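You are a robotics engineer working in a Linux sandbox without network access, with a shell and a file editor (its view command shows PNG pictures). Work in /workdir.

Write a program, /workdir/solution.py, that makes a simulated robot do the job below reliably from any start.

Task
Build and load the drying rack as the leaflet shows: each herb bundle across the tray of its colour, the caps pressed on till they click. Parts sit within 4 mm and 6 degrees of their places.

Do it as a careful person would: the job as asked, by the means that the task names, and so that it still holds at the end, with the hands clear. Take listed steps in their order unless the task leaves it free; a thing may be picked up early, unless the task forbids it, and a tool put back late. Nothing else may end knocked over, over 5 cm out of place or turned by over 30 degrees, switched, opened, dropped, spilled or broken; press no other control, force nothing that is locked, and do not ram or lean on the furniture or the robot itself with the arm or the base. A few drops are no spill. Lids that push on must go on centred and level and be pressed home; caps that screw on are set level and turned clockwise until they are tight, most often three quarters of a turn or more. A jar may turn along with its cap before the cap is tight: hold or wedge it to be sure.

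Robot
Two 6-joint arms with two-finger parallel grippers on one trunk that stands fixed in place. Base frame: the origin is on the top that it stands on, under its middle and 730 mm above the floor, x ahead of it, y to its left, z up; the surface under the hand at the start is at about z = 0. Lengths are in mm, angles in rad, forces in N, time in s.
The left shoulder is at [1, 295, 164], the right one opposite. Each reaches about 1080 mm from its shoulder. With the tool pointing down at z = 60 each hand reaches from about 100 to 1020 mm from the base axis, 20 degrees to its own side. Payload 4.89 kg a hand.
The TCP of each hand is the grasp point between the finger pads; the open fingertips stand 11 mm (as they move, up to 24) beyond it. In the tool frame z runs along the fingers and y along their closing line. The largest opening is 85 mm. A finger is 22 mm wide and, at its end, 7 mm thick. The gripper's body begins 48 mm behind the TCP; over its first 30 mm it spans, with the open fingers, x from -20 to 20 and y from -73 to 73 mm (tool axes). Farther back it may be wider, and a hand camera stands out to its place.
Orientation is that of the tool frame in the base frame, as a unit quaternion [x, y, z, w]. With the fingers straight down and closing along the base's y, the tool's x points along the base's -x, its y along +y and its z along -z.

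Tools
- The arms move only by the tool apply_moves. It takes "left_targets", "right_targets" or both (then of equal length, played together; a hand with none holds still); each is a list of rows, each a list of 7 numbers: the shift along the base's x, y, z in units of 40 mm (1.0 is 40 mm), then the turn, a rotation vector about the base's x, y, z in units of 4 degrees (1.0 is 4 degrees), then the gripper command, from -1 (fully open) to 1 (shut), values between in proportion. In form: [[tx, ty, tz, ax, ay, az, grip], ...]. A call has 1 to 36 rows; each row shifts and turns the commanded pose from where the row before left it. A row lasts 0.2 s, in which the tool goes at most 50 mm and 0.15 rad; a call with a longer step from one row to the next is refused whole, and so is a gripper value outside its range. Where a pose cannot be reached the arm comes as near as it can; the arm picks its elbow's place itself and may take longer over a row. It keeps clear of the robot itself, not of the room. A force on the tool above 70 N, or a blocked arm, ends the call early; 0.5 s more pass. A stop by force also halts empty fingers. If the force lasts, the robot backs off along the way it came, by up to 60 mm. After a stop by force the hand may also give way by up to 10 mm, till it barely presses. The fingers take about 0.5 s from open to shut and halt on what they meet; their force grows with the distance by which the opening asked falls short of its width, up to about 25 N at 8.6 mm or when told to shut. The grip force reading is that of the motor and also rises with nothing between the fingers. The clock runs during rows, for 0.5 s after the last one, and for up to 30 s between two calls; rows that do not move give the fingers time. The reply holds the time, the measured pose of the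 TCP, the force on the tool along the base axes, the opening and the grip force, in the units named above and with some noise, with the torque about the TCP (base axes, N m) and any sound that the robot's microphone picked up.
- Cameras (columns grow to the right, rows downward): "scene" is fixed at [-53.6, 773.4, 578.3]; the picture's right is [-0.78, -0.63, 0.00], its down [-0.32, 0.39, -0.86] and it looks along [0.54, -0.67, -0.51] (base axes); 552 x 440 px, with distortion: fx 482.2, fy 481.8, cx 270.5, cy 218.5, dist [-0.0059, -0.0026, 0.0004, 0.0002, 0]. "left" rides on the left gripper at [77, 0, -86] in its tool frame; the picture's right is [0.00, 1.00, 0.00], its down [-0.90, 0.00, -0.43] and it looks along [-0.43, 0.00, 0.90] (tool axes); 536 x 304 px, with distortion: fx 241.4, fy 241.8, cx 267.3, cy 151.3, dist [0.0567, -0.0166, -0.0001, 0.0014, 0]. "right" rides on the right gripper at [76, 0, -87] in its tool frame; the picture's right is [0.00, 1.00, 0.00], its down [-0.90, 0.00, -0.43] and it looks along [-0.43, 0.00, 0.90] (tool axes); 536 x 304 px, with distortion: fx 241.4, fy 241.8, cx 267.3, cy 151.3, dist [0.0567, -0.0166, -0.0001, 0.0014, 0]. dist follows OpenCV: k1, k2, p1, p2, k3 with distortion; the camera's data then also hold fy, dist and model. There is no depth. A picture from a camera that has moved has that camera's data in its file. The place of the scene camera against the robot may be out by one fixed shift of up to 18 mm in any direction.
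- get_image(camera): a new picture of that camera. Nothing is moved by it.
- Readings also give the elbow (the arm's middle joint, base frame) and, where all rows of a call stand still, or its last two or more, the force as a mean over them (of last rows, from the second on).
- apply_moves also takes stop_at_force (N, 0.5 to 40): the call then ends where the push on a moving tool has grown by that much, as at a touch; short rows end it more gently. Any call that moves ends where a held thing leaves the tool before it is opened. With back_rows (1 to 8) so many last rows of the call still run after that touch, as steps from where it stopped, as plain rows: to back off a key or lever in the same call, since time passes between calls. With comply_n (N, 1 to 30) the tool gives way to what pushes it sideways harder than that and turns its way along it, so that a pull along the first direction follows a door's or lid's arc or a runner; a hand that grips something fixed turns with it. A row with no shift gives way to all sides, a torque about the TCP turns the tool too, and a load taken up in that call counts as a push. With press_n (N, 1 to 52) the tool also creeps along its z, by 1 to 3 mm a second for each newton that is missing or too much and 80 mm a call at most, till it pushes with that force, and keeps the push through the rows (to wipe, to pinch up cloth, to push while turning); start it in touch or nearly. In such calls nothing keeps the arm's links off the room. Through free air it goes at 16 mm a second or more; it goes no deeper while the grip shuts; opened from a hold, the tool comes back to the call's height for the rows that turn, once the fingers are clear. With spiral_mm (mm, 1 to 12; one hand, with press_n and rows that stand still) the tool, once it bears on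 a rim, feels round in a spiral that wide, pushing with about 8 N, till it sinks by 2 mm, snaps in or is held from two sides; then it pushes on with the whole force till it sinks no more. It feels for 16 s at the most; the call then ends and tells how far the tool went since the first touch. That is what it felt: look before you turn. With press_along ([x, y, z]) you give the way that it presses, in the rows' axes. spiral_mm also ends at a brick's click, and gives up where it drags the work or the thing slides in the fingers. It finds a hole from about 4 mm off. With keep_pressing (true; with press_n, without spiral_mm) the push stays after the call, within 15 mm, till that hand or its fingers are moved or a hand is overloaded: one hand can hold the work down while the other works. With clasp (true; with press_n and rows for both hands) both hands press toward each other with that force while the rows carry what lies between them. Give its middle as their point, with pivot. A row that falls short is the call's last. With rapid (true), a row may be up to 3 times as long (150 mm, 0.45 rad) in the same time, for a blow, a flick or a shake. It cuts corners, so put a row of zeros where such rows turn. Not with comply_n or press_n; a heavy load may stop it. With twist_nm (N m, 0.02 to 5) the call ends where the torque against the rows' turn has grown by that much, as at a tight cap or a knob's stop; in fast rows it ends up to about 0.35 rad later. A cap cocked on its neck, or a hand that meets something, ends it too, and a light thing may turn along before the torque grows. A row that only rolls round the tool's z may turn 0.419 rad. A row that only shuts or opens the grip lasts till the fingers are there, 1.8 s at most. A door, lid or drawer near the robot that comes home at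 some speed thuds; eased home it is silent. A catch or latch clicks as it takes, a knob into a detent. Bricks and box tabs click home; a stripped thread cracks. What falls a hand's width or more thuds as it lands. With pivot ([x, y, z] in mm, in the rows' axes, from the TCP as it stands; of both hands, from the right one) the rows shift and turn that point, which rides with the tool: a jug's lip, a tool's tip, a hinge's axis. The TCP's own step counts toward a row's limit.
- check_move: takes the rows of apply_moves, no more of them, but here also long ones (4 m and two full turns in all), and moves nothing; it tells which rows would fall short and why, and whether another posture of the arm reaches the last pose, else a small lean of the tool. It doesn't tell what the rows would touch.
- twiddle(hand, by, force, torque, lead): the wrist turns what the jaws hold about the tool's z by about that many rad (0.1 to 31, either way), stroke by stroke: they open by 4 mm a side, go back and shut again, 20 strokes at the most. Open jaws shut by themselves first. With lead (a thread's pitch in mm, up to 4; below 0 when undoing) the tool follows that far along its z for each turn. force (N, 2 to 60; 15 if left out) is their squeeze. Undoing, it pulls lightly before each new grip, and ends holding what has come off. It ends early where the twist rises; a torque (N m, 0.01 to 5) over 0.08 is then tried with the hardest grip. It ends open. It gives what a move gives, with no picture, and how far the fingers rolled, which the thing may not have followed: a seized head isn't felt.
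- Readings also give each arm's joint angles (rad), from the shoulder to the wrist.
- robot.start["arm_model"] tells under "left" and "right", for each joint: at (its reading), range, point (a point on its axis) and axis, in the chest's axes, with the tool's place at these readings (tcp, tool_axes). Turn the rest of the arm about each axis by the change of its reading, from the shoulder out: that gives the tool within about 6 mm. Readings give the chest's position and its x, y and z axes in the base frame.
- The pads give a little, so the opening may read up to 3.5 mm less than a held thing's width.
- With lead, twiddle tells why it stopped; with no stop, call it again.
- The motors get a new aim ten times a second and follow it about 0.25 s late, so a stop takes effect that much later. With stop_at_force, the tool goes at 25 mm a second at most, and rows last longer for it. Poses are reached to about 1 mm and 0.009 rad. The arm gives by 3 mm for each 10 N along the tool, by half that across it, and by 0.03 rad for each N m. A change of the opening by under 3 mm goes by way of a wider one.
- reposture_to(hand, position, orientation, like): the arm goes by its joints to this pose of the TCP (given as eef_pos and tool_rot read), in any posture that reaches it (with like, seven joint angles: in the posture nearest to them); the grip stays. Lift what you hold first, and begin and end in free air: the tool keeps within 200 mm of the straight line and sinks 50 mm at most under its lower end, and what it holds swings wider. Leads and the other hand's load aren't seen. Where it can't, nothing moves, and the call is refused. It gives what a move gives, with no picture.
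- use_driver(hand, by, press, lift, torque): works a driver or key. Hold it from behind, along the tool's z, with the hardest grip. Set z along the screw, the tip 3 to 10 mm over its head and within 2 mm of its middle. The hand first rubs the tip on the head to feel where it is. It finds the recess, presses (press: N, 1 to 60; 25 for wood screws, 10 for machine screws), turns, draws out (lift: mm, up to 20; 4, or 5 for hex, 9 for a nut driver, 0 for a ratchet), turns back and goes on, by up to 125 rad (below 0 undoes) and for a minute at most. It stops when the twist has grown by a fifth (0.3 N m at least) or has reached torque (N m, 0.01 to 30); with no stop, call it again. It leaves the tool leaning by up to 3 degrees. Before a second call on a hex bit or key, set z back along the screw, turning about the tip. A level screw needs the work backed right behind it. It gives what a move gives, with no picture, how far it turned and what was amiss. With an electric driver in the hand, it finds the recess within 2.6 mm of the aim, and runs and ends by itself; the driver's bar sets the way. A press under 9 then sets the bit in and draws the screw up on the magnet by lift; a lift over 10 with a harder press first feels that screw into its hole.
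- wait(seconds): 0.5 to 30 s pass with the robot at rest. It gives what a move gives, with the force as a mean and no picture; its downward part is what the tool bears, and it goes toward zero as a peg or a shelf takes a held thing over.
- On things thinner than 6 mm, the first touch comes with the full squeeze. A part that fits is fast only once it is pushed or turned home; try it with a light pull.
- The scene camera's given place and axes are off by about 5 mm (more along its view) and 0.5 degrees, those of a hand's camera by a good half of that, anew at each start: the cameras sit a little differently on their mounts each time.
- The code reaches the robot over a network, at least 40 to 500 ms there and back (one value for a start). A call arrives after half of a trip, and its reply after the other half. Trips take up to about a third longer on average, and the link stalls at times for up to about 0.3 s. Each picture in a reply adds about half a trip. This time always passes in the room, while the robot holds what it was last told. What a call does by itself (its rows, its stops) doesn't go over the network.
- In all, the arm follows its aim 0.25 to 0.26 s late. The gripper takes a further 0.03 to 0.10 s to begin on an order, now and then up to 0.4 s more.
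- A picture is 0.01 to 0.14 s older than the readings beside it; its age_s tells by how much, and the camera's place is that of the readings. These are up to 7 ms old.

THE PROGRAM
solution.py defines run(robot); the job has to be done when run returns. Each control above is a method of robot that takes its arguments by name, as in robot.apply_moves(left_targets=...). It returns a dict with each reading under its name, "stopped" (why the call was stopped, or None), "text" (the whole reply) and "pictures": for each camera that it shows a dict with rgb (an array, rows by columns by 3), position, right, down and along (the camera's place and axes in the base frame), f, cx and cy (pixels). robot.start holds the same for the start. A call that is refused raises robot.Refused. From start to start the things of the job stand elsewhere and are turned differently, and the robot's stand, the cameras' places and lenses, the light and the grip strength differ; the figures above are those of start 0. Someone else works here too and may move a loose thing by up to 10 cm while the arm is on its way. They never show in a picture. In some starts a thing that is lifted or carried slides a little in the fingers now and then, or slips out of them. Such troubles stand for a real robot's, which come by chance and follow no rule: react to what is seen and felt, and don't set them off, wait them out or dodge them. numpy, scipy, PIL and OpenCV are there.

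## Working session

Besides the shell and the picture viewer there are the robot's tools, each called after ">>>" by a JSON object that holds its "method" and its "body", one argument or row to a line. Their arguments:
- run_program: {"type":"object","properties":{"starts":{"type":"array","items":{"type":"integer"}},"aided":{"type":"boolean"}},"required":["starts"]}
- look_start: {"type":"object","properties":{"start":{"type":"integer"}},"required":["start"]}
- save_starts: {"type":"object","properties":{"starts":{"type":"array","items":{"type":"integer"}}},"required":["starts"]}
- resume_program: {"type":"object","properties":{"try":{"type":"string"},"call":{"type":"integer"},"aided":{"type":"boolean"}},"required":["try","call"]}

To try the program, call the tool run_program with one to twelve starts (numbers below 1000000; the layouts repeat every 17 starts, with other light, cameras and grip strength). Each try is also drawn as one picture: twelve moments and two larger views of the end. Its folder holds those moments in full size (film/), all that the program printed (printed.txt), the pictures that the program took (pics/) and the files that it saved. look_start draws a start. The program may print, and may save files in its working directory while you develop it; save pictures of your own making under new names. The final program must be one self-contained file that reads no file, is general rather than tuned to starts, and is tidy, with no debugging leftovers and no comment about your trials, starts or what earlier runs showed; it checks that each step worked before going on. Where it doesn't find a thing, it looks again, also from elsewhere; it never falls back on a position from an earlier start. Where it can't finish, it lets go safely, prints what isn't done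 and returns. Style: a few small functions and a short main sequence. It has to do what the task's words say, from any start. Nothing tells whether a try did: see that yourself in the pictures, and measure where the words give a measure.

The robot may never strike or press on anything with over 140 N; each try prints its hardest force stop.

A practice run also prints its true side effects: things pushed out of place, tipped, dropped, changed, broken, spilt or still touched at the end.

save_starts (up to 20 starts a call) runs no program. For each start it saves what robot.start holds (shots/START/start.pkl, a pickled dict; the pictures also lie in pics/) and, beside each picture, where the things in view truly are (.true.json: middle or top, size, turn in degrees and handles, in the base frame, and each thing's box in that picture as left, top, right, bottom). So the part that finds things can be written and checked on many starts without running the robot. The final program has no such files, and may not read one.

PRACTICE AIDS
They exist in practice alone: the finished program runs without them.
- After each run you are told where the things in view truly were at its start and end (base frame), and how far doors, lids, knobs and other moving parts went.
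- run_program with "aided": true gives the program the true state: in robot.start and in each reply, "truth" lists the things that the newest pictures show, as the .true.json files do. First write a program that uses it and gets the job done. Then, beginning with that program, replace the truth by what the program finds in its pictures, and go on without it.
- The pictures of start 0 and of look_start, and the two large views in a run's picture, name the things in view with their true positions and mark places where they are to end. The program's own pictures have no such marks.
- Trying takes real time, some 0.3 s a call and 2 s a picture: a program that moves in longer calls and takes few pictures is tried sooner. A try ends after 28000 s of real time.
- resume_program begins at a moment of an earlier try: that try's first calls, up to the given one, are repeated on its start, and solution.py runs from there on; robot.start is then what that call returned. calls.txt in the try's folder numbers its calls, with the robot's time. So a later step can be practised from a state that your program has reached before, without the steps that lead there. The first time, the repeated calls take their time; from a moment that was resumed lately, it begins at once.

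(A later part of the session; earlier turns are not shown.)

View /tmp/a.png

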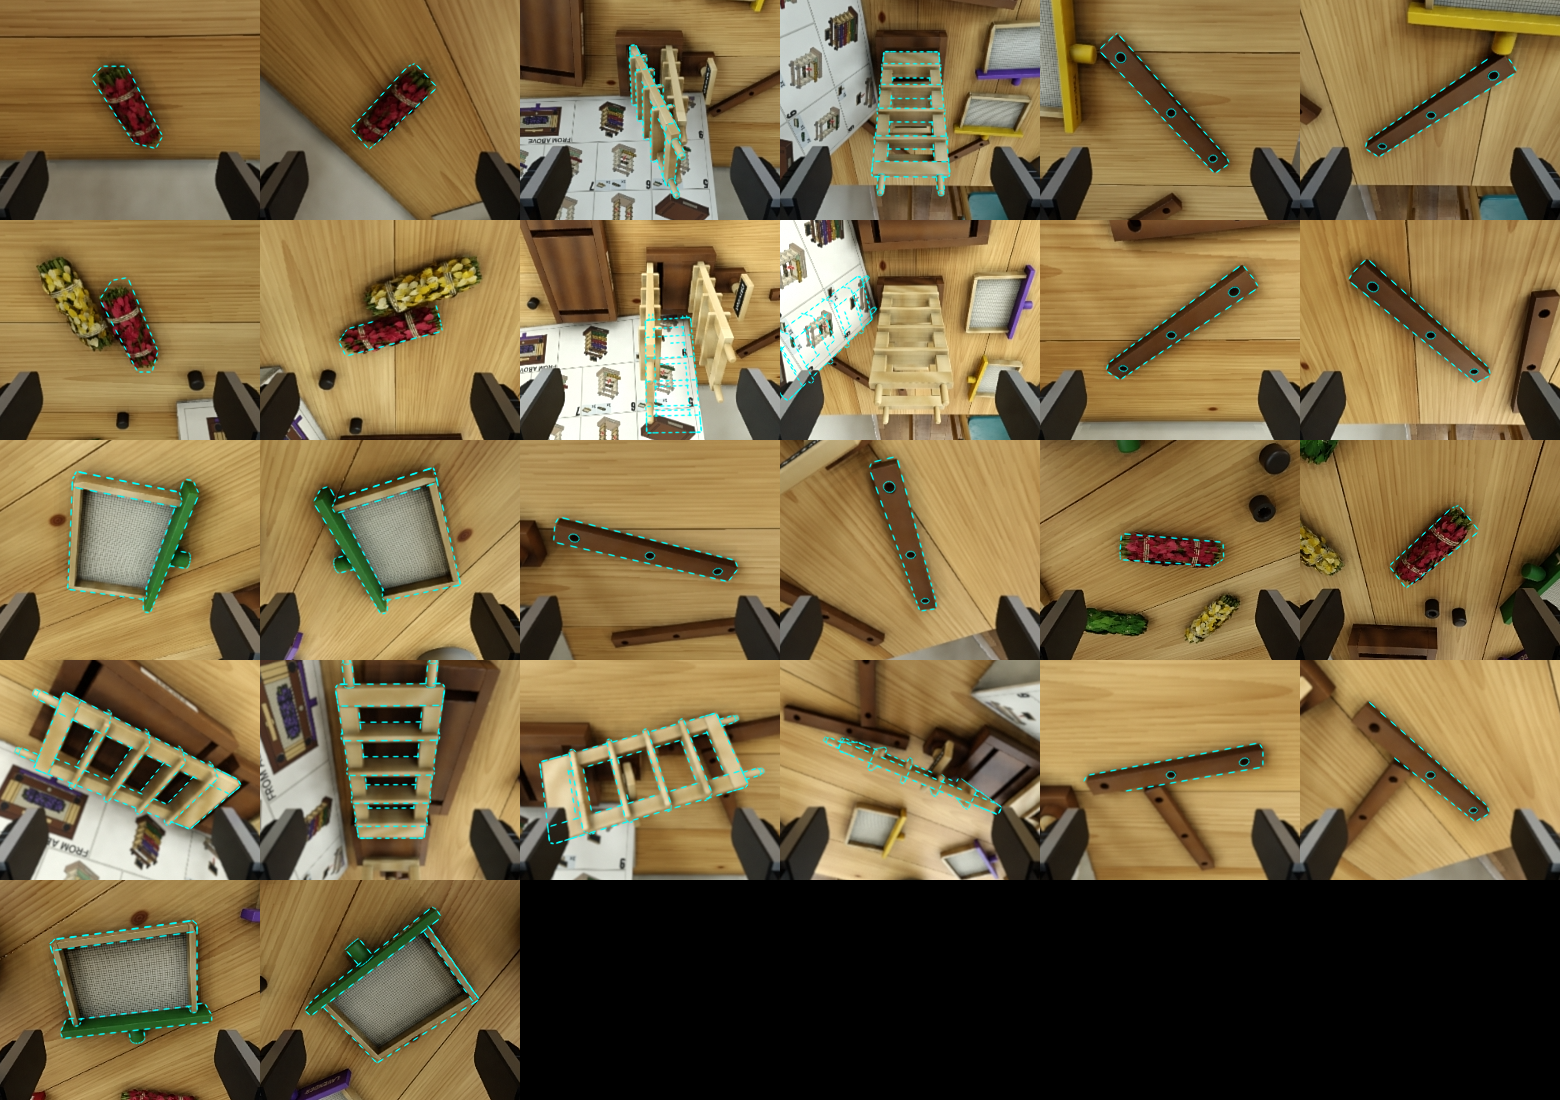

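```bash
cd /workdir/dev; wc -l p*.py; cat build.sh; cat p1_geom.py p2_parts.py
```

```text
  132 p1_geom.py
  173 p2_parts.py
  264 p3_vision.py
   49 p4_body.py
  152 p5_move.py
  175 p6_scene.py
  192 p7_hand.py
  221 p8_job.py
 1358 total
#!/bin/bash
cd /workdir/dev
cat p[1-9]_*.py "$@" > ../solution.py
python3 -m py_compile ../solution.py && wc -l ../solution.py
"""Builds and loads the herb drying rack with two arms, guided by the hand cameras.

Lengths are in mm, angles in degrees unless noted; a pose is a 4 x 4 matrix.
"""
import re
from copy import copy
from dataclasses import dataclass, field
from functools import cache
from heapq import heapify, heappop, heappush
from itertools import combinations, islice, product

import cv2
import numpy as np
from numpy.linalg import inv, norm
from scipy.optimize import least_squares
from scipy.spatial.distance import cdist
from scipy.spatial.transform import Rotation

RANDOM = np.random.default_rng(0)


class Failed(Exception):
    """A step did not work out."""


# ---------------------------------------------------------------- geometry

def frame(x=0, y=0, z=0, yaw=0, pitch=0, roll=0):
    """One pose, or a stack of poses if arrays are given."""
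    values = np.stack(np.broadcast_arrays(x, y, z, yaw, pitch, roll), -1)
    return rigid(values[..., :3], Rotation.from_euler("ZYX", values[..., 3:], degrees=True))


def rigid(position, rotation):
    pose = np.zeros(np.shape(position)[:-1] + (4, 4))
    pose[..., :3, :3], pose[..., :3, 3], pose[..., 3, 3] = rotation.as_matrix(), position, 1
    return pose


def apply(pose, points):
    return np.asarray(points) @ np.swapaxes(pose[..., :3, :3], -1, -2) + pose[..., None, :3, 3]


def raised(pose, height):
    return frame(z=height) @ pose


def heading(pose):
    return np.degrees(np.arctan2(pose[1, 0], pose[0, 0]))


def difference(start, end):
    """The shift and the rotation vector that lead from one pose to another."""
    turn = Rotation.from_matrix(end[:3, :3] @ start[:3, :3].T)
    return end[:3, 3] - start[:3, 3], turn.as_rotvec(degrees=True)


def apart(start, end):
    return tuple(norm(part) for part in difference(start, end))


def unit(vector):
    return vector / norm(vector, axis=-1, keepdims=True)


def lattice(xs, ys, zs, step):
    """Points that fill a box; each extent is a pair or a single value."""
    axes = [np.linspace(np.min(a), np.max(a), int(np.ceil(np.ptp(a) / step)) + 1) for a in (xs, ys, zs)]
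    return np.stack(np.meshgrid(*axes), -1).reshape(-1, 3)


class Block:
    """A box, or a rod along z, with its edges and the normals of the two faces at each edge."""

    def __init__(self, xs, ys, zs, pose=np.eye(4), rod=False):
        extent = np.array([xs, ys, zs], float)
        self.pose, half = pose @ frame(*extent.mean(1)), np.ptp(extent, axis=1) / 2
        self.half = half * ((.7, .7, 1) if rod else 1)
        self.points = apply(self.pose, lattice(*np.c_[-half, half], step=60))
        angles = np.radians(np.arange(0, 360, 22.5) if rod else np.arange(45, 360, 90))
        ring = np.c_[np.cos(angles), np.sin(angles), 0 * angles] * half * (1 if rod else np.sqrt(2))
        after, up = np.roll(ring, -1, 0), 0 * ring + (0, 0, 1)
        out, top = unit(ring + after), up * half
        ends = np.hstack([(ring + top, after + top), (ring - top, after - top), (after - top, after + top)])
        faces = np.hstack([(out, up), (out, -up), (out, np.roll(out, -1, 0))])
        self.edges = np.vstack([apply(self.pose, ends), faces @ self.pose[:3, :3].T]).swapaxes(0, 1)

    def moved(self, pose):
        block = copy(self)
        block.pose, block.points, block.edges = pose @ self.pose, apply(pose, self.points), moved_edges(self.edges, pose)
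        return block


def moved_edges(edges, pose):
    return edges @ pose[:3, :3].T + np.outer((1, 1, 0, 0), pose[:3, 3])


def rod(x, y, radius, zs, pose=np.eye(4)):
    return Block((x - radius, x + radius), (y - radius, y + radius), zs, pose, rod=True)


def mouth(hole):
    """The rim of a hole, as edges that count from every side."""
    rim = hole.edges[:len(hole.edges) // 3].copy()
    rim[:, 2] = -rim[:, 3]
    return rim


class Solids:
    """The blocks of several things, for distances and lines of sight."""

    def __init__(self, things):
        blocks = [(thing.pose @ block.pose, block.half) for thing in things for block in thing.kind.blocks]
        self.inverse = np.float32(inv([pose for pose, _ in blocks])[:, :3]).reshape(-1, 4)
        self.half = np.float32([half for _, half in blocks])[..., None]

    def local(self, points):
        """Points in the frame of each block: blocks by axes by points."""
        return (self.inverse[:, :3] @ np.float32(points).T + self.inverse[:, 3:]).reshape(len(self.half), 3, -1)

    def distance(self, points):
        out = abs(self.local(points)) - self.half
        return (norm(np.maximum(out, 0), axis=1) + np.minimum(out.max(1), 0)).min(0)

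    def hide(self, eye, points):
        start = self.local([eye])
        way = self.local(points) - start + 1e-9
        near, far = (.3 - self.half - start) / way, (self.half - .3 - start) / way
        enter, leave = np.minimum(near, far).max(1), np.maximum(near, far).min(1)
        return ((enter < leave) & (enter > 0) & (enter < 1)).any(0)


# ---------------------------------------------------------------- the parts

# Mean and spread of brightness, redness and blueness against the table top (see Picture.relative_tones).
PALETTE = {
    "table": ((-.05, 0, -.02), (.28, .028, .1)), "shade": ((-.9, .03, -.18), (.45, .045, .16)),
    "pale": ((.1, 0, .19), (.32, .025, .08)), "white": ((.2, .01, .45), (.4, .03, .11)),
    "brown": ((-.85, .2, 0), (.4, .055, .14)), "hole": ((-2.7, .4, 0), (.6, .35, .35)),
    "black": ((-1.4, .04, .34), (.38, .07, .15)),
    "green": ((-.4, -.95, -.4), (.45, .25, .35)), "yellow": ((0, -.25, -.6), (.45, .13, .4)),
    "red": ((-1.2, 1.1, .55), (.55, .4, .25)), "purple": ((-.9, .58, 1.1), (.5, .22, .28))}
COLOURS = list(PALETTE)
HERBS = {"green": "mint", "yellow": "chamomile", "red": "rose", "purple": "lavender"}
LEDGES = (41, 83, 125, 167)
DOWN = frame(pitch=180)
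FINGERTIP = 23.5


@dataclass(eq=False)
class Kind:
    """A part's shape, standing on its origin, with how it looks and how it is held."""
    name: str
    blocks: list
    marks: list = field(default_factory=list)
    lines: list = field(default_factory=list)
    holds: list = field(default_factory=list)
    rough_holds: list = field(default_factory=list)
    turns: tuple = (0, 180)
    loose: bool = True
    tint: list = ()

    def __post_init__(self):
        corners = np.vstack([block.points for block in self.blocks])
        self.extent = np.c_[corners.min(0), corners.max(0)]
        self.hull = lattice(*self.extent, step=max(20, np.ptp(corners) / 12))
        self.edges = np.vstack([block.edges for block in self.blocks] + self.lines)
        self.marks = np.vstack(self.marks or [np.empty((0, 5))])
        self.solids = Solids([Thing(self, np.eye(4))])

    @cache
    def marks_shown(self, eye):
        """Which marks count from a viewpoint: the part may neither hide one nor lie behind one off it."""
        beyond = np.where(self.marks[:, 4:] < 0, 3, .96)
        return ~self.solids.hide(eye, eye + beyond * (self.marks[:, :3] - eye))


@dataclass(eq=False)
class Thing:
    kind: Kind
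    pose: np.ndarray = None
    built: bool = False

    def distance(self, points):
        return self.kind.solids.distance(apply(inv(self.pose), points))


@dataclass(eq=False)
class Hold:
    """The tool's pose on a part, the part's width there and the opening to come with."""
    pose: np.ndarray
    width: float
    opening: float
    cost: float


def marks(colour, weight, *points):
    """Points that show a colour, or that do not show it if the weight is negative."""
    points = np.vstack(points)
    return np.c_[points, np.tile((COLOURS.index(colour), weight / len(points)), (len(points), 1))]


def tint(*colours):
    return sorted({COLOURS.index(colour) for colour in colours})


def fence(xs, ys, z, step):
    points = lattice(xs, ys, z, step)
    return points[np.isin(points[:, 0], xs) | np.isin(points[:, 1], ys)]


def ring(x, y, zs, step):
    """Points round a rectangle of these half sizes, at several heights."""
    return np.vstack([fence((-x, x), (-y, y), z, step) for z in zs])


def circle(radius, z, step=30):
    return np.array([(radius * np.cos(a), radius * np.sin(a), z) for a in np.radians(range(0, 360, step))])


def holds(tips, width, opening, yaws=(0, 180), tilts=(0,), rolls=(0,)):
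    """Holds with the fingertips no lower than a point, tilting about the closing line and rolling across it."""
    return [Hold(frame(*tips[:2], tips[2] + 11 * abs(np.sin(np.radians(tilt))) + abs(roll) * opening / 100, yaw, -tilt, roll)
                 @ frame(z=FINGERTIP) @ DOWN, width, opening, abs(tilt) / 5 + 2 * abs(roll))
            for yaw, tilt, roll in product(yaws, tilts, rolls)]


def tray_kind(colour):
    body = [Block((-76, 76), (-38, -30), (0, 24)), rod(0, 12, 8, (38, 58), frame(roll=90)),
            Block((-64, 64), (-30, 58), (0, 3)), Block((-64, 64), (52, 58), (0, 16)),
            Block((-64, -58), (-30, 58), (0, 16)), Block((58, 64), (-30, 58), (0, 16))]
    looks = [marks(colour, .55, lattice((-73, 73), -34, 23, 12)), marks(colour, .25, lattice((-4, 4), (-55, -43), 16, 6)),
             marks(colour, -.75, lattice((-56, 56), -25, 22, 16), [(x, -44, 2) for x in (-65, -45, -20, 20, 45, 65)],
                   [(x, -34, z) for x in (-88, -80, 80, 88) for z in (2, 22)], [(x, -50, 12) for x in (-14, 14)]),
             marks("white", .2, fence((-52, 52), (-22, 46), 4, 18)),
             marks("white", -.25, fence((-69, 69), (-34, 63), 14, 20))]
    leans = (0, -15, 15, -30, 30, -42, 42)
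    walls = (holds((0, 55, 6), 6, 22, tilts=leans) + holds((61, 6, 6), 6, 22, (90, -90), leans)
             + holds((-61, 6, 6), 6, 22, (90, -90), leans))
    return Kind(colour + " tray", body, looks, holds=holds((0, -52, 2), 16, 34, (90,), (18, 22, 26, 30)), rough_holds=walls,
                turns=(0,), tint=tint(colour))


def bundle_kind(colour):
    looks = [marks(colour, 1, lattice((-44, 44), (-9, 9), 13, 8)), marks(colour, -1, ring(53, 19, [9], 9), ring(60, 25, [9], 17))]
    return Kind(HERBS[colour] + " bundle", [Block((-49, 49), (-15, 15), (0, 17))], looks,
                holds=holds((0, 0, 3), 32, 46, tilts=(0, -15, 15, -30, 30, -45, 45)),
                rough_holds=holds((0, 0, 1), 32, 44, tilts=(0, -15, 15, -30, 30), rolls=(-13, 13)),
                tint=tint(colour, "green", colour if colour == "green" else "yellow"))


FOOT = Kind("foot", [Block((-95, 95), (-58, 58), (0, 32))],
            [marks("brown", .6, ring(91, 54, [32], 20), lattice((-45, 45), (-25, 25), 32, 30)),
             marks("hole", .4, *(lattice(x, (-40, 40), 32, 12) for x in (-73, -69, 69, 73))),
             marks("brown", -1, ring(99, 62, (0, 32), 22), ring(109, 72, [16], 30))],
            [mouth(Block((x - 5.4, x + 5.4), (-45.5, 45.5), (6, 32))) for x in (-71, 71)],
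            [hold for x in (-85.7, 85.7) for hold in holds((x, 0, 27), 18.5, 21.5, (90, -90))], turns=(0,))
LADDER = Kind("ladder side",
              [Block((-5, 5), (-45, 45), zs) for zs in ((0, 26), (192, 207))]
              + [Block((-5, 5), ys, (0, 207)) for ys in ((-45, -29), (29, 45))]
              + [Block((-13, 13), (-45, 45), (z - 5, z)) for z in LEDGES]
              + [rod(0, y, radius, zs) for y in (-34, 34) for radius, zs in ((4, (207, 225)), (2.7, (225, 229)))],
              holds=holds((0, 0, 183), 10, 26, (90, -90)))
RAIL = Kind("top rail", [Block((-88, 88), (-10, 10), (0, 12))],
            [marks("brown", 1, ring(85, 6, [11], 12)), marks("brown", -1, ring(92, 14, [6], 14), ring(99, 20, [6], 25))],
            [mouth(rod(x, 0, 4.5, (0, 12))) for x in (-71, 0, 71)],
            holds((0, 0, 2.5), 20, 34, tilts=(0, -15, 15, -30, 30)),
            [hold for x in (-40, 0, 40) for hold in holds((x, 0, 1.5), 20, 30, tilts=(0, -25, 25), rolls=(-10, 0, 10))])
CAP = Kind("cap", [rod(0, 0, 9, (0, 15)), rod(0, 0, 6.5, (15, 18))],
           [marks("black", 1, circle(5, 17), circle(5, 3)), marks("black", -1, circle(14, 9), circle(20, 9))],
           holds=holds((0, 0, 4), 18, 32, range(0, 360, 15), (0, -12, 12, -25, 25, -40, 40)), turns=tuple(range(0, 360, 30)))
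SIGN = Kind("sign", [rod(0, 0, 4, (0, 14)), rod(0, 0, 8, (14, 28)), Block((-33, 33), (-4, 4), (28, 66))],
            holds=holds((0, 0, 44), 8, 24), turns=(0,))
HOLDER = Kind("holder", [Block((-58, 58), (-55, 55), (0, 32)), Block((-20, 20), (55, 118), (0, 32))],
              [marks("brown", .7, ring(54, 51, (6, 30), 14), lattice((-40, 40), 0, 32, 10)),
               marks("brown", .3, fence((-16, 16), (62, 114), 30, 11)),
               marks("brown", -1, ring(64, 61, (0, 32), 16), fence((-26, 26), (64, 124), 16, 12))],
              turns=(0,), loose=False)
SLOPE = frame(pitch=-60)
LEAFLET = Kind("leaflet", [Block((0, 314), (-210, 210), (-4, 4), SLOPE), Block((3, 193), (-210, 210), (0, 4))]
               + [Block((z / 1.7, 193), (-210, 210), (0, z)) for z in (50, 100, 150, 200)],
               [marks("white", 1, apply(SLOPE, fence((5, 105), (-205, 205), 0, 15))),
                marks("white", -1, lattice(-6, (-210, 210), 0, 20), *(lattice((0, 30), y, 0, 3) for y in (-216, 216)))],
               turns=(0,), loose=False)
CORNER = Kind("corner of the room",
              [Block((0, 100), (-100, 1400), (0, 900)), Block((-900, 0), (-100, 0), (0, 900)),
               Block((-30, 0), (490, 1400), (170, 900)), Block((-900, -530), (0, 50), (200, 270))],
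              [marks("pale", 1, lattice(6, (10, 300), 0, 20), lattice((-400, -10), -6, 0, 25)),
               marks("pale", -1, lattice(-6, (10, 300), 0, 20), lattice((-400, -10), 6, 0, 25))], turns=(0,), loose=False)
CAMERA_POLE = Kind("pole", [Block((-18, 18), (-18, 18), (0, 1200)), Block((-42, 42), (-42, 42), (0, 110)),
                            Block((-120, 70), (-32, 32), (100, 170))], loose=False)
TRAYS = {colour: tray_kind(colour) for colour in HERBS}
BUNDLES = {colour: bundle_kind(colour) for colour in HERBS}

# Where the parts stand in the holder, and where they belong on the foot.
LADDERS_STORED = [frame(0, y, 6, 90) for y in (-32, 32)]
SIGN_STORED = frame(0, 98, 21)
SEATS = {LADDER: [frame(x, 0, 6) for x in (-71, 71)], RAIL: [frame(0, y, 213) for y in (34, -34)],
         CAP: [frame(x, y, 225) for y in (34, -34) for x in (-71, 71)], SIGN: [frame(0, 34, 211)]}
DEPTHS = {LADDER: 26, RAIL: 22, CAP: 10, SIGN: 14}
TRAY_SEATS = {colour: frame(0, -17, 6 + ledge) for colour, ledge in zip(HERBS, LEDGES)}
BUNDLE_SEAT = frame(0, 11, 3)
HOLDER.solids = Solids([Thing(LADDER, pose) for pose in LADDERS_STORED] + [Thing(SIGN, SIGN_STORED), Thing(HOLDER, np.eye(4))])
```

```bash
cd /workdir/dev; cat p3_vision.py p4_body.py
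```

```text
# ---------------------------------------------------------------- seeing

BALL = unit(np.array([corner for corner in product((-1., 0, 1), repeat=3) if any(corner)]))


class Picture:
    """A picture of a hand camera, with each pixel's share in the colours of the palette."""

    def __init__(self, data, arm, robot_balls):
        self.arm, self.rgb, self.tool, self.roots = arm, data["rgb"], arm.pose, np.sqrt(np.float32(data["rgb"]))
        self.given = rigid(data["position"], Rotation.from_matrix(np.c_[data["right"], data["down"], data["along"]]))
        self.focus = np.array([data["f"], data.get("fy", data["f"])])
        self.centre, self.dist = np.array([data["cx"], data["cy"]]), np.array(data.get("dist", [0] * 5), float)
        self.robot = np.full(self.rgb.shape[:2], -np.inf, np.float32)
        for ball in robot_balls[norm(robot_balls[:, :3] - self.given[:3, 3], axis=1) > 45]:
            self.paint(self.robot, ball[:3] + BALL * ball[3] * 1.1, np.inf)
        self.robot[:, [0, -1]] = self.robot[[0, -1]] = np.inf
        tones = np.clip(self.relative_tones(), np.float32((-3.5, -1.4, -1.1)), np.float32((.5, 1.6, 1.4)))
        likeness = np.dstack([np.exp(-.5 * (((tones - mean) / spread) ** 2).sum(2)) / np.prod(spread) ** .5
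                              for mean, spread in np.float32(list(PALETTE.values()))])
        self.shares = likeness / (likeness.sum(2, keepdims=True) + 1e-4)
        for colour, included in (("brown", "hole"), ("pale", "white")):
            self.shares[..., COLOURS.index(colour)] += self.shares[..., COLOURS.index(included)]

    @property
    def pose(self):
        return self.given @ self.arm.mount

    def relative_tones(self):
        """Brightness, redness and blueness against the table nearby, whose light varies across the picture."""
        red, green, blue = cv2.split(np.log(self.rgb.astype(np.float32) + 4))
        tones = np.dstack([green, red - green + .5 * (blue - green), blue - green])
        small, free = cv2.blur(tones, (4, 4))[2::4, 2::4], self.robot[2::4, 2::4] < 0
        wood = free & (abs(small[..., 1] + .04) < .1) & (small[..., 2] < -.35)
        table = usual = np.median(small[wood] if wood.any() else small[free], 0)
        for blur in (40, 20, 12, 9, 8, 8):
            weight = np.dstack([np.exp(-.5 * (((small - table) / np.float32((.22, .05, .11))) ** 2).sum(2)) * free] * 3)
            table = ((cv2.GaussianBlur(weight * small, (0, 0), blur) + .02 * table)
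                     / (cv2.GaussianBlur(weight, (0, 0), blur) + .02))
            table = usual + np.clip(table - usual, np.float32((-.7, -.05, -.35)), np.float32((.4, .05, .12)))
        tones -= cv2.resize(table, tones.shape[1::-1])
        tones[..., 1] -= .5 * np.minimum(tones[..., 2] + .5, 0)
        return tones

    def project(self, points):
        """Pixels of points; those behind the camera land far outside the picture."""
        x, y, z = np.moveaxis((points - self.pose[:3, 3]) @ self.pose[:3, :3], -1, 0)
        x, y = x / np.maximum(z, 1), y / np.maximum(z, 1)
        k1, k2, p1, p2, k3 = self.dist
        r = np.minimum(x * x + y * y, 2)
        scale = 1 + r * (k1 + r * (k2 + r * k3)) + 2 * np.clip(p1 * y + p2 * x, -.01, .01)
        return np.stack([x * scale + p2 * r, y * scale + p1 * r], -1) * self.focus + self.centre

    def rays(self, pixels):
        """Directions of pixels in the camera's own frame."""
        plain = np.float64((pixels - self.centre) / self.focus)
        flat = cv2.undistortPoints(plain[:, None], np.eye(3), self.dist)[:, 0]
        return unit(np.c_[flat, np.ones(len(flat))])

    def index(self, pixels):
        height, width = self.robot.shape
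        return np.clip(pixels[..., 1] + .5, 0, height - 1).astype(int), np.clip(pixels[..., 0] + .5, 0, width - 1).astype(int)

    def change_across(self, grid, tint):
        """How fast the colour changes along bunches of lines; given a tint, only where that begins or ends."""
        def change(image):
            profiles = np.mean([cv2.remap(image, lines, None, cv2.INTER_CUBIC) for lines in grid], 0)
            return norm(np.atleast_3d(profiles[:, 6:] - profiles[:, :-6]), axis=2)

        if not tint:
            return change(self.roots)
        mask = cv2.morphologyEx(self.shares[..., tint].sum(2), cv2.MORPH_CLOSE, np.ones((5, 5)))
        return change(self.roots) * change(cv2.GaussianBlur(mask, (0, 0), 1.5)) * 3

    def paint(self, canvas, points, value):
        ahead = points[(points - self.pose[:3, 3]) @ self.pose[:3, 2] > 8]
        if len(ahead) > 2:
            cv2.fillConvexPoly(canvas, cv2.convexHull(self.project(ahead).round().astype(np.int32)), float(value))

    def cover(self, things):
        """For each pixel, the top of the highest known thing that it shows."""
        canvas = np.full_like(self.robot, -np.inf)
        shapes = [apply(thing.pose, block.points) for thing in things if thing.kind is not CORNER for block in thing.kind.blocks]
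        for points in sorted(shapes, key=lambda points: points[:, 2].max()):
            self.paint(canvas, points, points[:, 2].max())
        return np.maximum(canvas, self.robot)


def calibrate(pictures):
    """How a camera really sits on its mount, from spots that several of its pictures share."""
    sift, matcher = cv2.SIFT_create(contrastThreshold=.012), cv2.BFMatcher()
    spots = []
    for picture in pictures:
        keys, codes = sift.detectAndCompute(cv2.cvtColor(picture.rgb, cv2.COLOR_RGB2GRAY), np.uint8(picture.robot < 0))
        pixels = np.array([key.pt for key in keys]) - .25
        spots.append((picture.given, picture.rays(pixels), codes, picture.shares[picture.index(pixels)][:, 0] > .5))
    pairs = [(a[0], b[0], a[1][best.queryIdx], b[1][best.trainIdx], a[3][best.queryIdx])
             for a, b in combinations(spots, 2) if apart(a[0], b[0])[0] > 50
             for best, second in matcher.knnMatch(a[2], b[2], 2) if best.distance < .75 * second.distance]
    pose_a, pose_b, ray_a, ray_b, on_table = map(np.array, zip(*pairs))

    def misses(values):
        """By how many pixels the two rays of each pair miss each other, and the table."""
        a, b = pose_a @ frame(*values), pose_b @ frame(*values)
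        u, v = np.einsum("nij,nj->ni", a[:, :3, :3], ray_a), np.einsum("nij,nj->ni", b[:, :3, :3], ray_b)
        base, normal = (b - a)[:, :3, 3], np.cross(u, v)
        sine = norm(normal, axis=1)
        reach = (np.cross(base, v) * normal).sum(1) / sine ** 2
        scale = pictures[0].focus[0] / np.clip(reach, 100, 600)
        return np.r_[(normal * base).sum(1) / sine * scale, (a[:, 2, 3] + reach * u[:, 2]) * sine * scale]

    values = np.zeros(6)
    for limit, scale in ((9, 1.5), (2.5, .5), (1.2, .3)):
        close = (abs(misses(values)) < limit).reshape(2, -1)
        used = np.r_[close[0], close.all(0) & on_table]
        values = least_squares(lambda v: np.r_[misses(v)[used], v / (12, 12, 12, 1, 1, 1)], values,
                               loss="cauchy", f_scale=scale).x
    return frame(*values)


class Evidence:
    """What some pictures show of the colours at points that other things do not hide."""

    def __init__(self, pictures, others):
        self.views = [(picture, picture.cover(others)) for picture in pictures]
        self.others = others

    def at(self, points, colours, shown=lambda picture: True):
        votes = seen = 0
        for picture, cover in self.views:
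            rows, columns = picture.index(picture.project(points))
            free = (cover[rows, columns] < points[..., 2] - 1) & shown(picture)
            votes, seen = votes + free * picture.shares[rows, columns, colours], seen + free
        return votes / np.maximum(seen, 1), seen > 0

    def score(self, kind, poses):
        """1 for a full match and 0 for none; and the share of the part that is in view."""
        def shown(picture):
            eyes = apply(inv(poses), [picture.pose[:3, 3]])[:, 0]
            cells, which = np.unique((eyes / 50).round() * 50, axis=0, return_inverse=True)
            return np.array([kind.marks_shown(tuple(eye)) for eye in cells])[which]

        votes, seen = self.at(apply(poses, kind.marks[:, :3]), kind.marks[:, 3].astype(int), shown)
        on, off = np.maximum(kind.marks[:, 4], 0), np.maximum(-kind.marks[:, 4], 0)
        return votes @ on / np.maximum(seen @ on, .7) - (votes @ off + .02) / (seen @ off + .04), seen @ on

    def climb(self, kind, poses, spreads, turn=.7):
        """The best matches near some poses, best first."""
        for spread in spreads:
            best = poses[np.argsort(-self.score(kind, poses)[0])[:25]]
            x, y, yaw = RANDOM.normal(0, spread, (3, 500))
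            poses = np.vstack([best, best[RANDOM.integers(len(best), size=500)] @ frame(x, y, 0, turn * yaw)])
        return poses[np.argsort(-self.score(kind, poses)[0])[0]]

    def search(self, kind, xs, ys):
        """The best match for a part on the table within a region."""
        own = kind.marks[(kind.marks[:, 3] == kind.marks[0, 3]) & (kind.marks[:, 4] > 0)]
        points = lattice(xs, ys, own[:, 2].mean(), 4)
        seeds = points[self.at(points, int(own[0, 3]))[0] > .5]
        for other in self.others:
            seeds = seeds[other.distance(seeds) > 5]
        if not len(seeds):
            return frame(*points[0, :2])
        x, y, _ = RANDOM.choice(seeds, 6000).T
        u, v = RANDOM.choice(own, 6000).T[:2]
        poses = frame(x, y, 0, RANDOM.uniform(-180, 180, 6000)) @ frame(-u, -v)
        turn = min(.7, 70 / np.ptp(kind.marks[:, :2]))
        best = self.climb(kind, poses, (12, 7, 4, 2), turn)
        return self.climb(kind, best @ frame(yaw=(0, 90, 180, 270)), (2, 1), turn)


def balance(bundle, evidence):
    """Centres a bundle, whose outline is ragged, on the patch of its colours."""
    x, y = np.meshgrid(np.arange(-60., 61), np.arange(-24., 25))
    for _ in range(6):
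        points = apply(bundle.pose, np.dstack([x, y, 0 * x + 9]))
        votes, seen = zip(*(evidence.at(points, colour) for colour in bundle.kind.tint))
        mask = np.uint8(np.where(seen[0], sum(votes) > .5, (abs(x) < 49) & (abs(y) < 16)))
        mask = cv2.morphologyEx(np.pad(mask, 9), cv2.MORPH_CLOSE, np.ones((7, 9)))[9:-9, 9:-9]
        patch = cv2.moments(cv2.morphologyEx(mask, cv2.MORPH_OPEN, np.ones((7, 7))))
        if patch["m00"]:
            turn = np.degrees(np.arctan2(2 * patch["mu11"], patch["mu20"] - patch["mu02"])) / 2
            bundle.pose = bundle.pose @ frame(patch["m10"] / patch["m00"] - 60, patch["m01"] / patch["m00"] - 24, 0, turn)


def edge_points(thing, picture, solids):
    """Short pieces of a thing's outline that a picture should show: middles and directions."""
    start, end, one, other = thing.kind.edges.swapaxes(0, 1)
    eye = apply(inv(thing.pose), [picture.pose[:3, 3]]) - start
    outline = (eye * one).sum(1) * (eye * other).sum(1) < 0
    counts = np.ceil(norm(end - start, axis=1) / 12).astype(int) * outline
    steps = np.repeat((end - start) / np.maximum(counts, 1)[:, None], counts, 0)
    middles = np.repeat(start, counts, 0) + steps * (np.hstack([np.arange(n) for n in counts]) + .5)[:, None]
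    shown = ~solids.hide(picture.pose[:3, 3], apply(thing.pose, middles))
    return middles[shown], steps[shown]


class Outline:
    """How sharply the colour changes across each piece of a thing's outline, within some pixels of it."""

    def __init__(self, thing, pictures, solids, reach):
        self.offsets, self.pieces, changes, lengths = np.arange(-reach - .25, reach + .3, .25), [], [], []
        across = np.arange(-reach - 1, reach + 1.1, .25)[:, None]
        for picture in pictures:
            middles, steps = edge_points(thing, picture, solids)
            along = picture.project(apply(thing.pose, middles + steps * np.linspace(-.4, .4, 7)[:, None, None]))
            normals = unit((along[-1] - along[0]) @ [[0, 1], [-1, 0]] + 1e-9)
            grid = np.float32(along[:, :, None] + normals[:, None] * across)
            free = (picture.robot[picture.index(grid)] < 0).all(0)
            free = free[:, 6:] & free[:, :-6]
            used = free.mean(1) > (.5 if reach > 4 else .99)
            if used.any():
                changes.append(picture.change_across(grid[:, used], thing.kind.tint) * free[used])
                lengths.append(norm(steps[used], axis=1))
                self.pieces.append((picture, middles[used], normals[used], along[3, used]))
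        change = np.vstack(changes or [self.offsets[None][:0]])
        self.peaks = change * ((change > np.roll(change, 1, 1)) & (change >= np.roll(change, -1, 1)))
        self.peaks[:, [0, -1]] = 0
        self.weights = np.sqrt(np.hstack([[], *lengths]) / 12)

    def shifts(self, pose):
        """By how many pixels each piece would be shifted at another pose."""
        return np.hstack([[], *(((picture.project(apply(pose, middles)) - pixels) * normals).sum(1)
                                for picture, middles, normals, pixels in self.pieces)])

    def support(self, shifts):
        """For each row of shifts, the share of the outline that would then lie on an edge."""
        nearness = np.exp(-.5 * np.subtract.outer(self.offsets, self.offsets) ** 2)
        strength = np.minimum(np.tanh(self.peaks / 3) @ nearness, 1)
        columns = np.clip((shifts - self.offsets[0]) * 4 + .5, 0, len(self.offsets) - 1).astype(int)
        return strength[np.arange(len(strength)), columns] @ self.weights / max(self.weights.sum(), 8)

    def nearest(self):
        """The shift of the likeliest edge at each piece, and how far it can be trusted."""
        strength = self.peaks * np.exp(-(self.offsets / self.offsets[-2]) ** 2)
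        return self.offsets[strength.argmax(1)], np.minimum(strength.max(1) / 2, 1) * self.weights


def fit(thing, pictures, others, freedom=(4, 4, 0, 4, 0, 0), pivot=np.eye(4), reach=12):
    """Moves a thing's outline onto its edges in the pictures; returns the share of edges that agree.

    freedom: how far it may plausibly shift and turn along the pivot's axes, in the order of frame().
    """
    start, values = thing.pose, np.zeros(6)

    def posed(values):
        return start @ pivot @ frame(*values * freedom) @ inv(pivot)

    for reach in (reach, 3, 2, 1.5):
        outline, base = Outline(thing, pictures, Solids([thing, *others]), reach), values
        slopes = np.array([outline.shifts(posed(base + step)) / .01 for step in np.eye(6) * .01])
        if reach > 4:
            tries = RANDOM.normal(size=(3000, 6)) * RANDOM.uniform(0, 2.5, (3000, 1))
            for spread in (.5, .25, .12, .06):
                tries = tries[np.argsort(.015 * np.log1p((tries ** 2).sum(1)) - outline.support(tries @ slopes))[:60]]
                values, tries = tries[0], np.vstack([tries, np.repeat(tries, 12, 0) + RANDOM.normal(0, spread, (720, 6))])
        else:
            places, weights = outline.nearest()
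            for _ in range(4):
                miss = (values - base) @ slopes - places
                weighted = slopes * weights ** 2 / (1 + (3 * miss / reach) ** 2)
                values = values - np.linalg.solve(weighted @ slopes.T + .5 * np.eye(6), weighted @ miss + .5 * values)
        thing.pose = posed(values)
    return outline.support(outline.shifts(thing.pose))
# ---------------------------------------------------------------- the robot's body

SHOULDER = np.array([60., 420, 164])
JOINT_RANGES = np.array([(-2.9, 2.9), (-1.6, 1.9), (.15, 2.8), (-1.1, 4.7), (.3, 2.85), (-2.98, 2.98)])
# The arm is covered by so many balls of such a radius on each stretch between two of its stations.
BALL_COUNTS, BALL_RADII = (3, 3, 10, 3, 9, 3, 3, 3), (76, 66, 62, 64, 50, 50, 50, 48)
BALL_PLACES = np.vstack([np.linspace(a, b, count) for a, b, count in zip(np.eye(9), np.eye(9)[1:], BALL_COUNTS)])


def cross(a, b):
    return np.array([a[1] * b[2] - a[2] * b[1], a[2] * b[0] - a[0] * b[2], a[0] * b[1] - a[1] * b[0]])


@cache
def hand_balls(opening):
    tip, y = 24 - 13 * (opening / 85) ** 2, opening / 2
    finger = [(x, y + 7, tip - back, 7.5) for x in (-5, 5) for back in (7, 17, 27, 36)]
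    finger += [(0, y + 17, tip - 46, 16), (0, 40 + y / 3, -48, 20), (0, 50, -70, 23), (0, 18, -70, 24)]
    rest = [(0, 0, -105, 42), (0, 0, -145, 44), (77, 0, -90, 28), (48, 0, -105, 24), (-42, 0, -95, 24)]
    return np.vstack([finger, np.multiply(finger, (1, -1, 1, 1)), rest])


def posture(sign, tool, opening):
    """How far (rad) an arm stays within its joints' ranges, and the balls that cover it from its base out."""
    mirror = np.array([1, sign, 1])
    x, z = tool[:3, 0] * mirror, tool[:3, 2] * mirror
    wrist = tool[:3, 3] * mirror - 242.1 * z
    way = wrist - SHOULDER
    pan = -np.arctan2(way[1], way[0]) - np.arcsin(min(134 / norm(way[:2]), 1))
    out, side = np.array([np.cos(pan), -np.sin(pan), 0]), np.array([np.sin(pan), np.cos(pan), 0])
    link = unit(cross(z, side))
    far, high = (way - 100 * link) @ out, (way - 100 * link)[2]
    bend = np.arccos(np.clip((far ** 2 + high ** 2 - 425 ** 2 - 392 ** 2) / (2 * 425 * 392), -1, 1))
    lift = np.arctan2(far, high) - np.arctan2(392 * np.sin(bend), 425 + 392 * np.cos(bend))
    angles = np.array([pan, lift, bend, lift + bend - np.arctan2(-link[2], link @ out),
                       np.arccos(-z @ side), np.arctan2(x @ cross(z, link), -x @ link)])
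    slack = min(*(angles - JOINT_RANGES[:, 0]), *(JOINT_RANGES[:, 1] - angles), norm(way[:2]) / 140 - 1)
    elbow = SHOULDER + 425 * (np.sin(lift) * out + (0, 0, np.cos(lift)))
    stations = [SHOULDER - (0, 0, 164), SHOULDER, SHOULDER - 138 * side, elbow - 138 * side, elbow - 8 * side,
                wrist - 100 * link + 130 * side, wrist - 110 * link, wrist + 12 * link, wrist + 70 * z]
    hand = hand_balls(round(opening))
    centres = np.vstack([BALL_PLACES @ stations * mirror, apply(tool, hand[:, :3])])
    return slack, np.column_stack([centres, np.hstack([np.repeat(BALL_RADII, BALL_COUNTS), hand[:, 3]])])


def gap(balls, others):
    return (cdist(balls[:, :3], others[:, :3]) - balls[:, 3:] - others[:, 3]).min()
```

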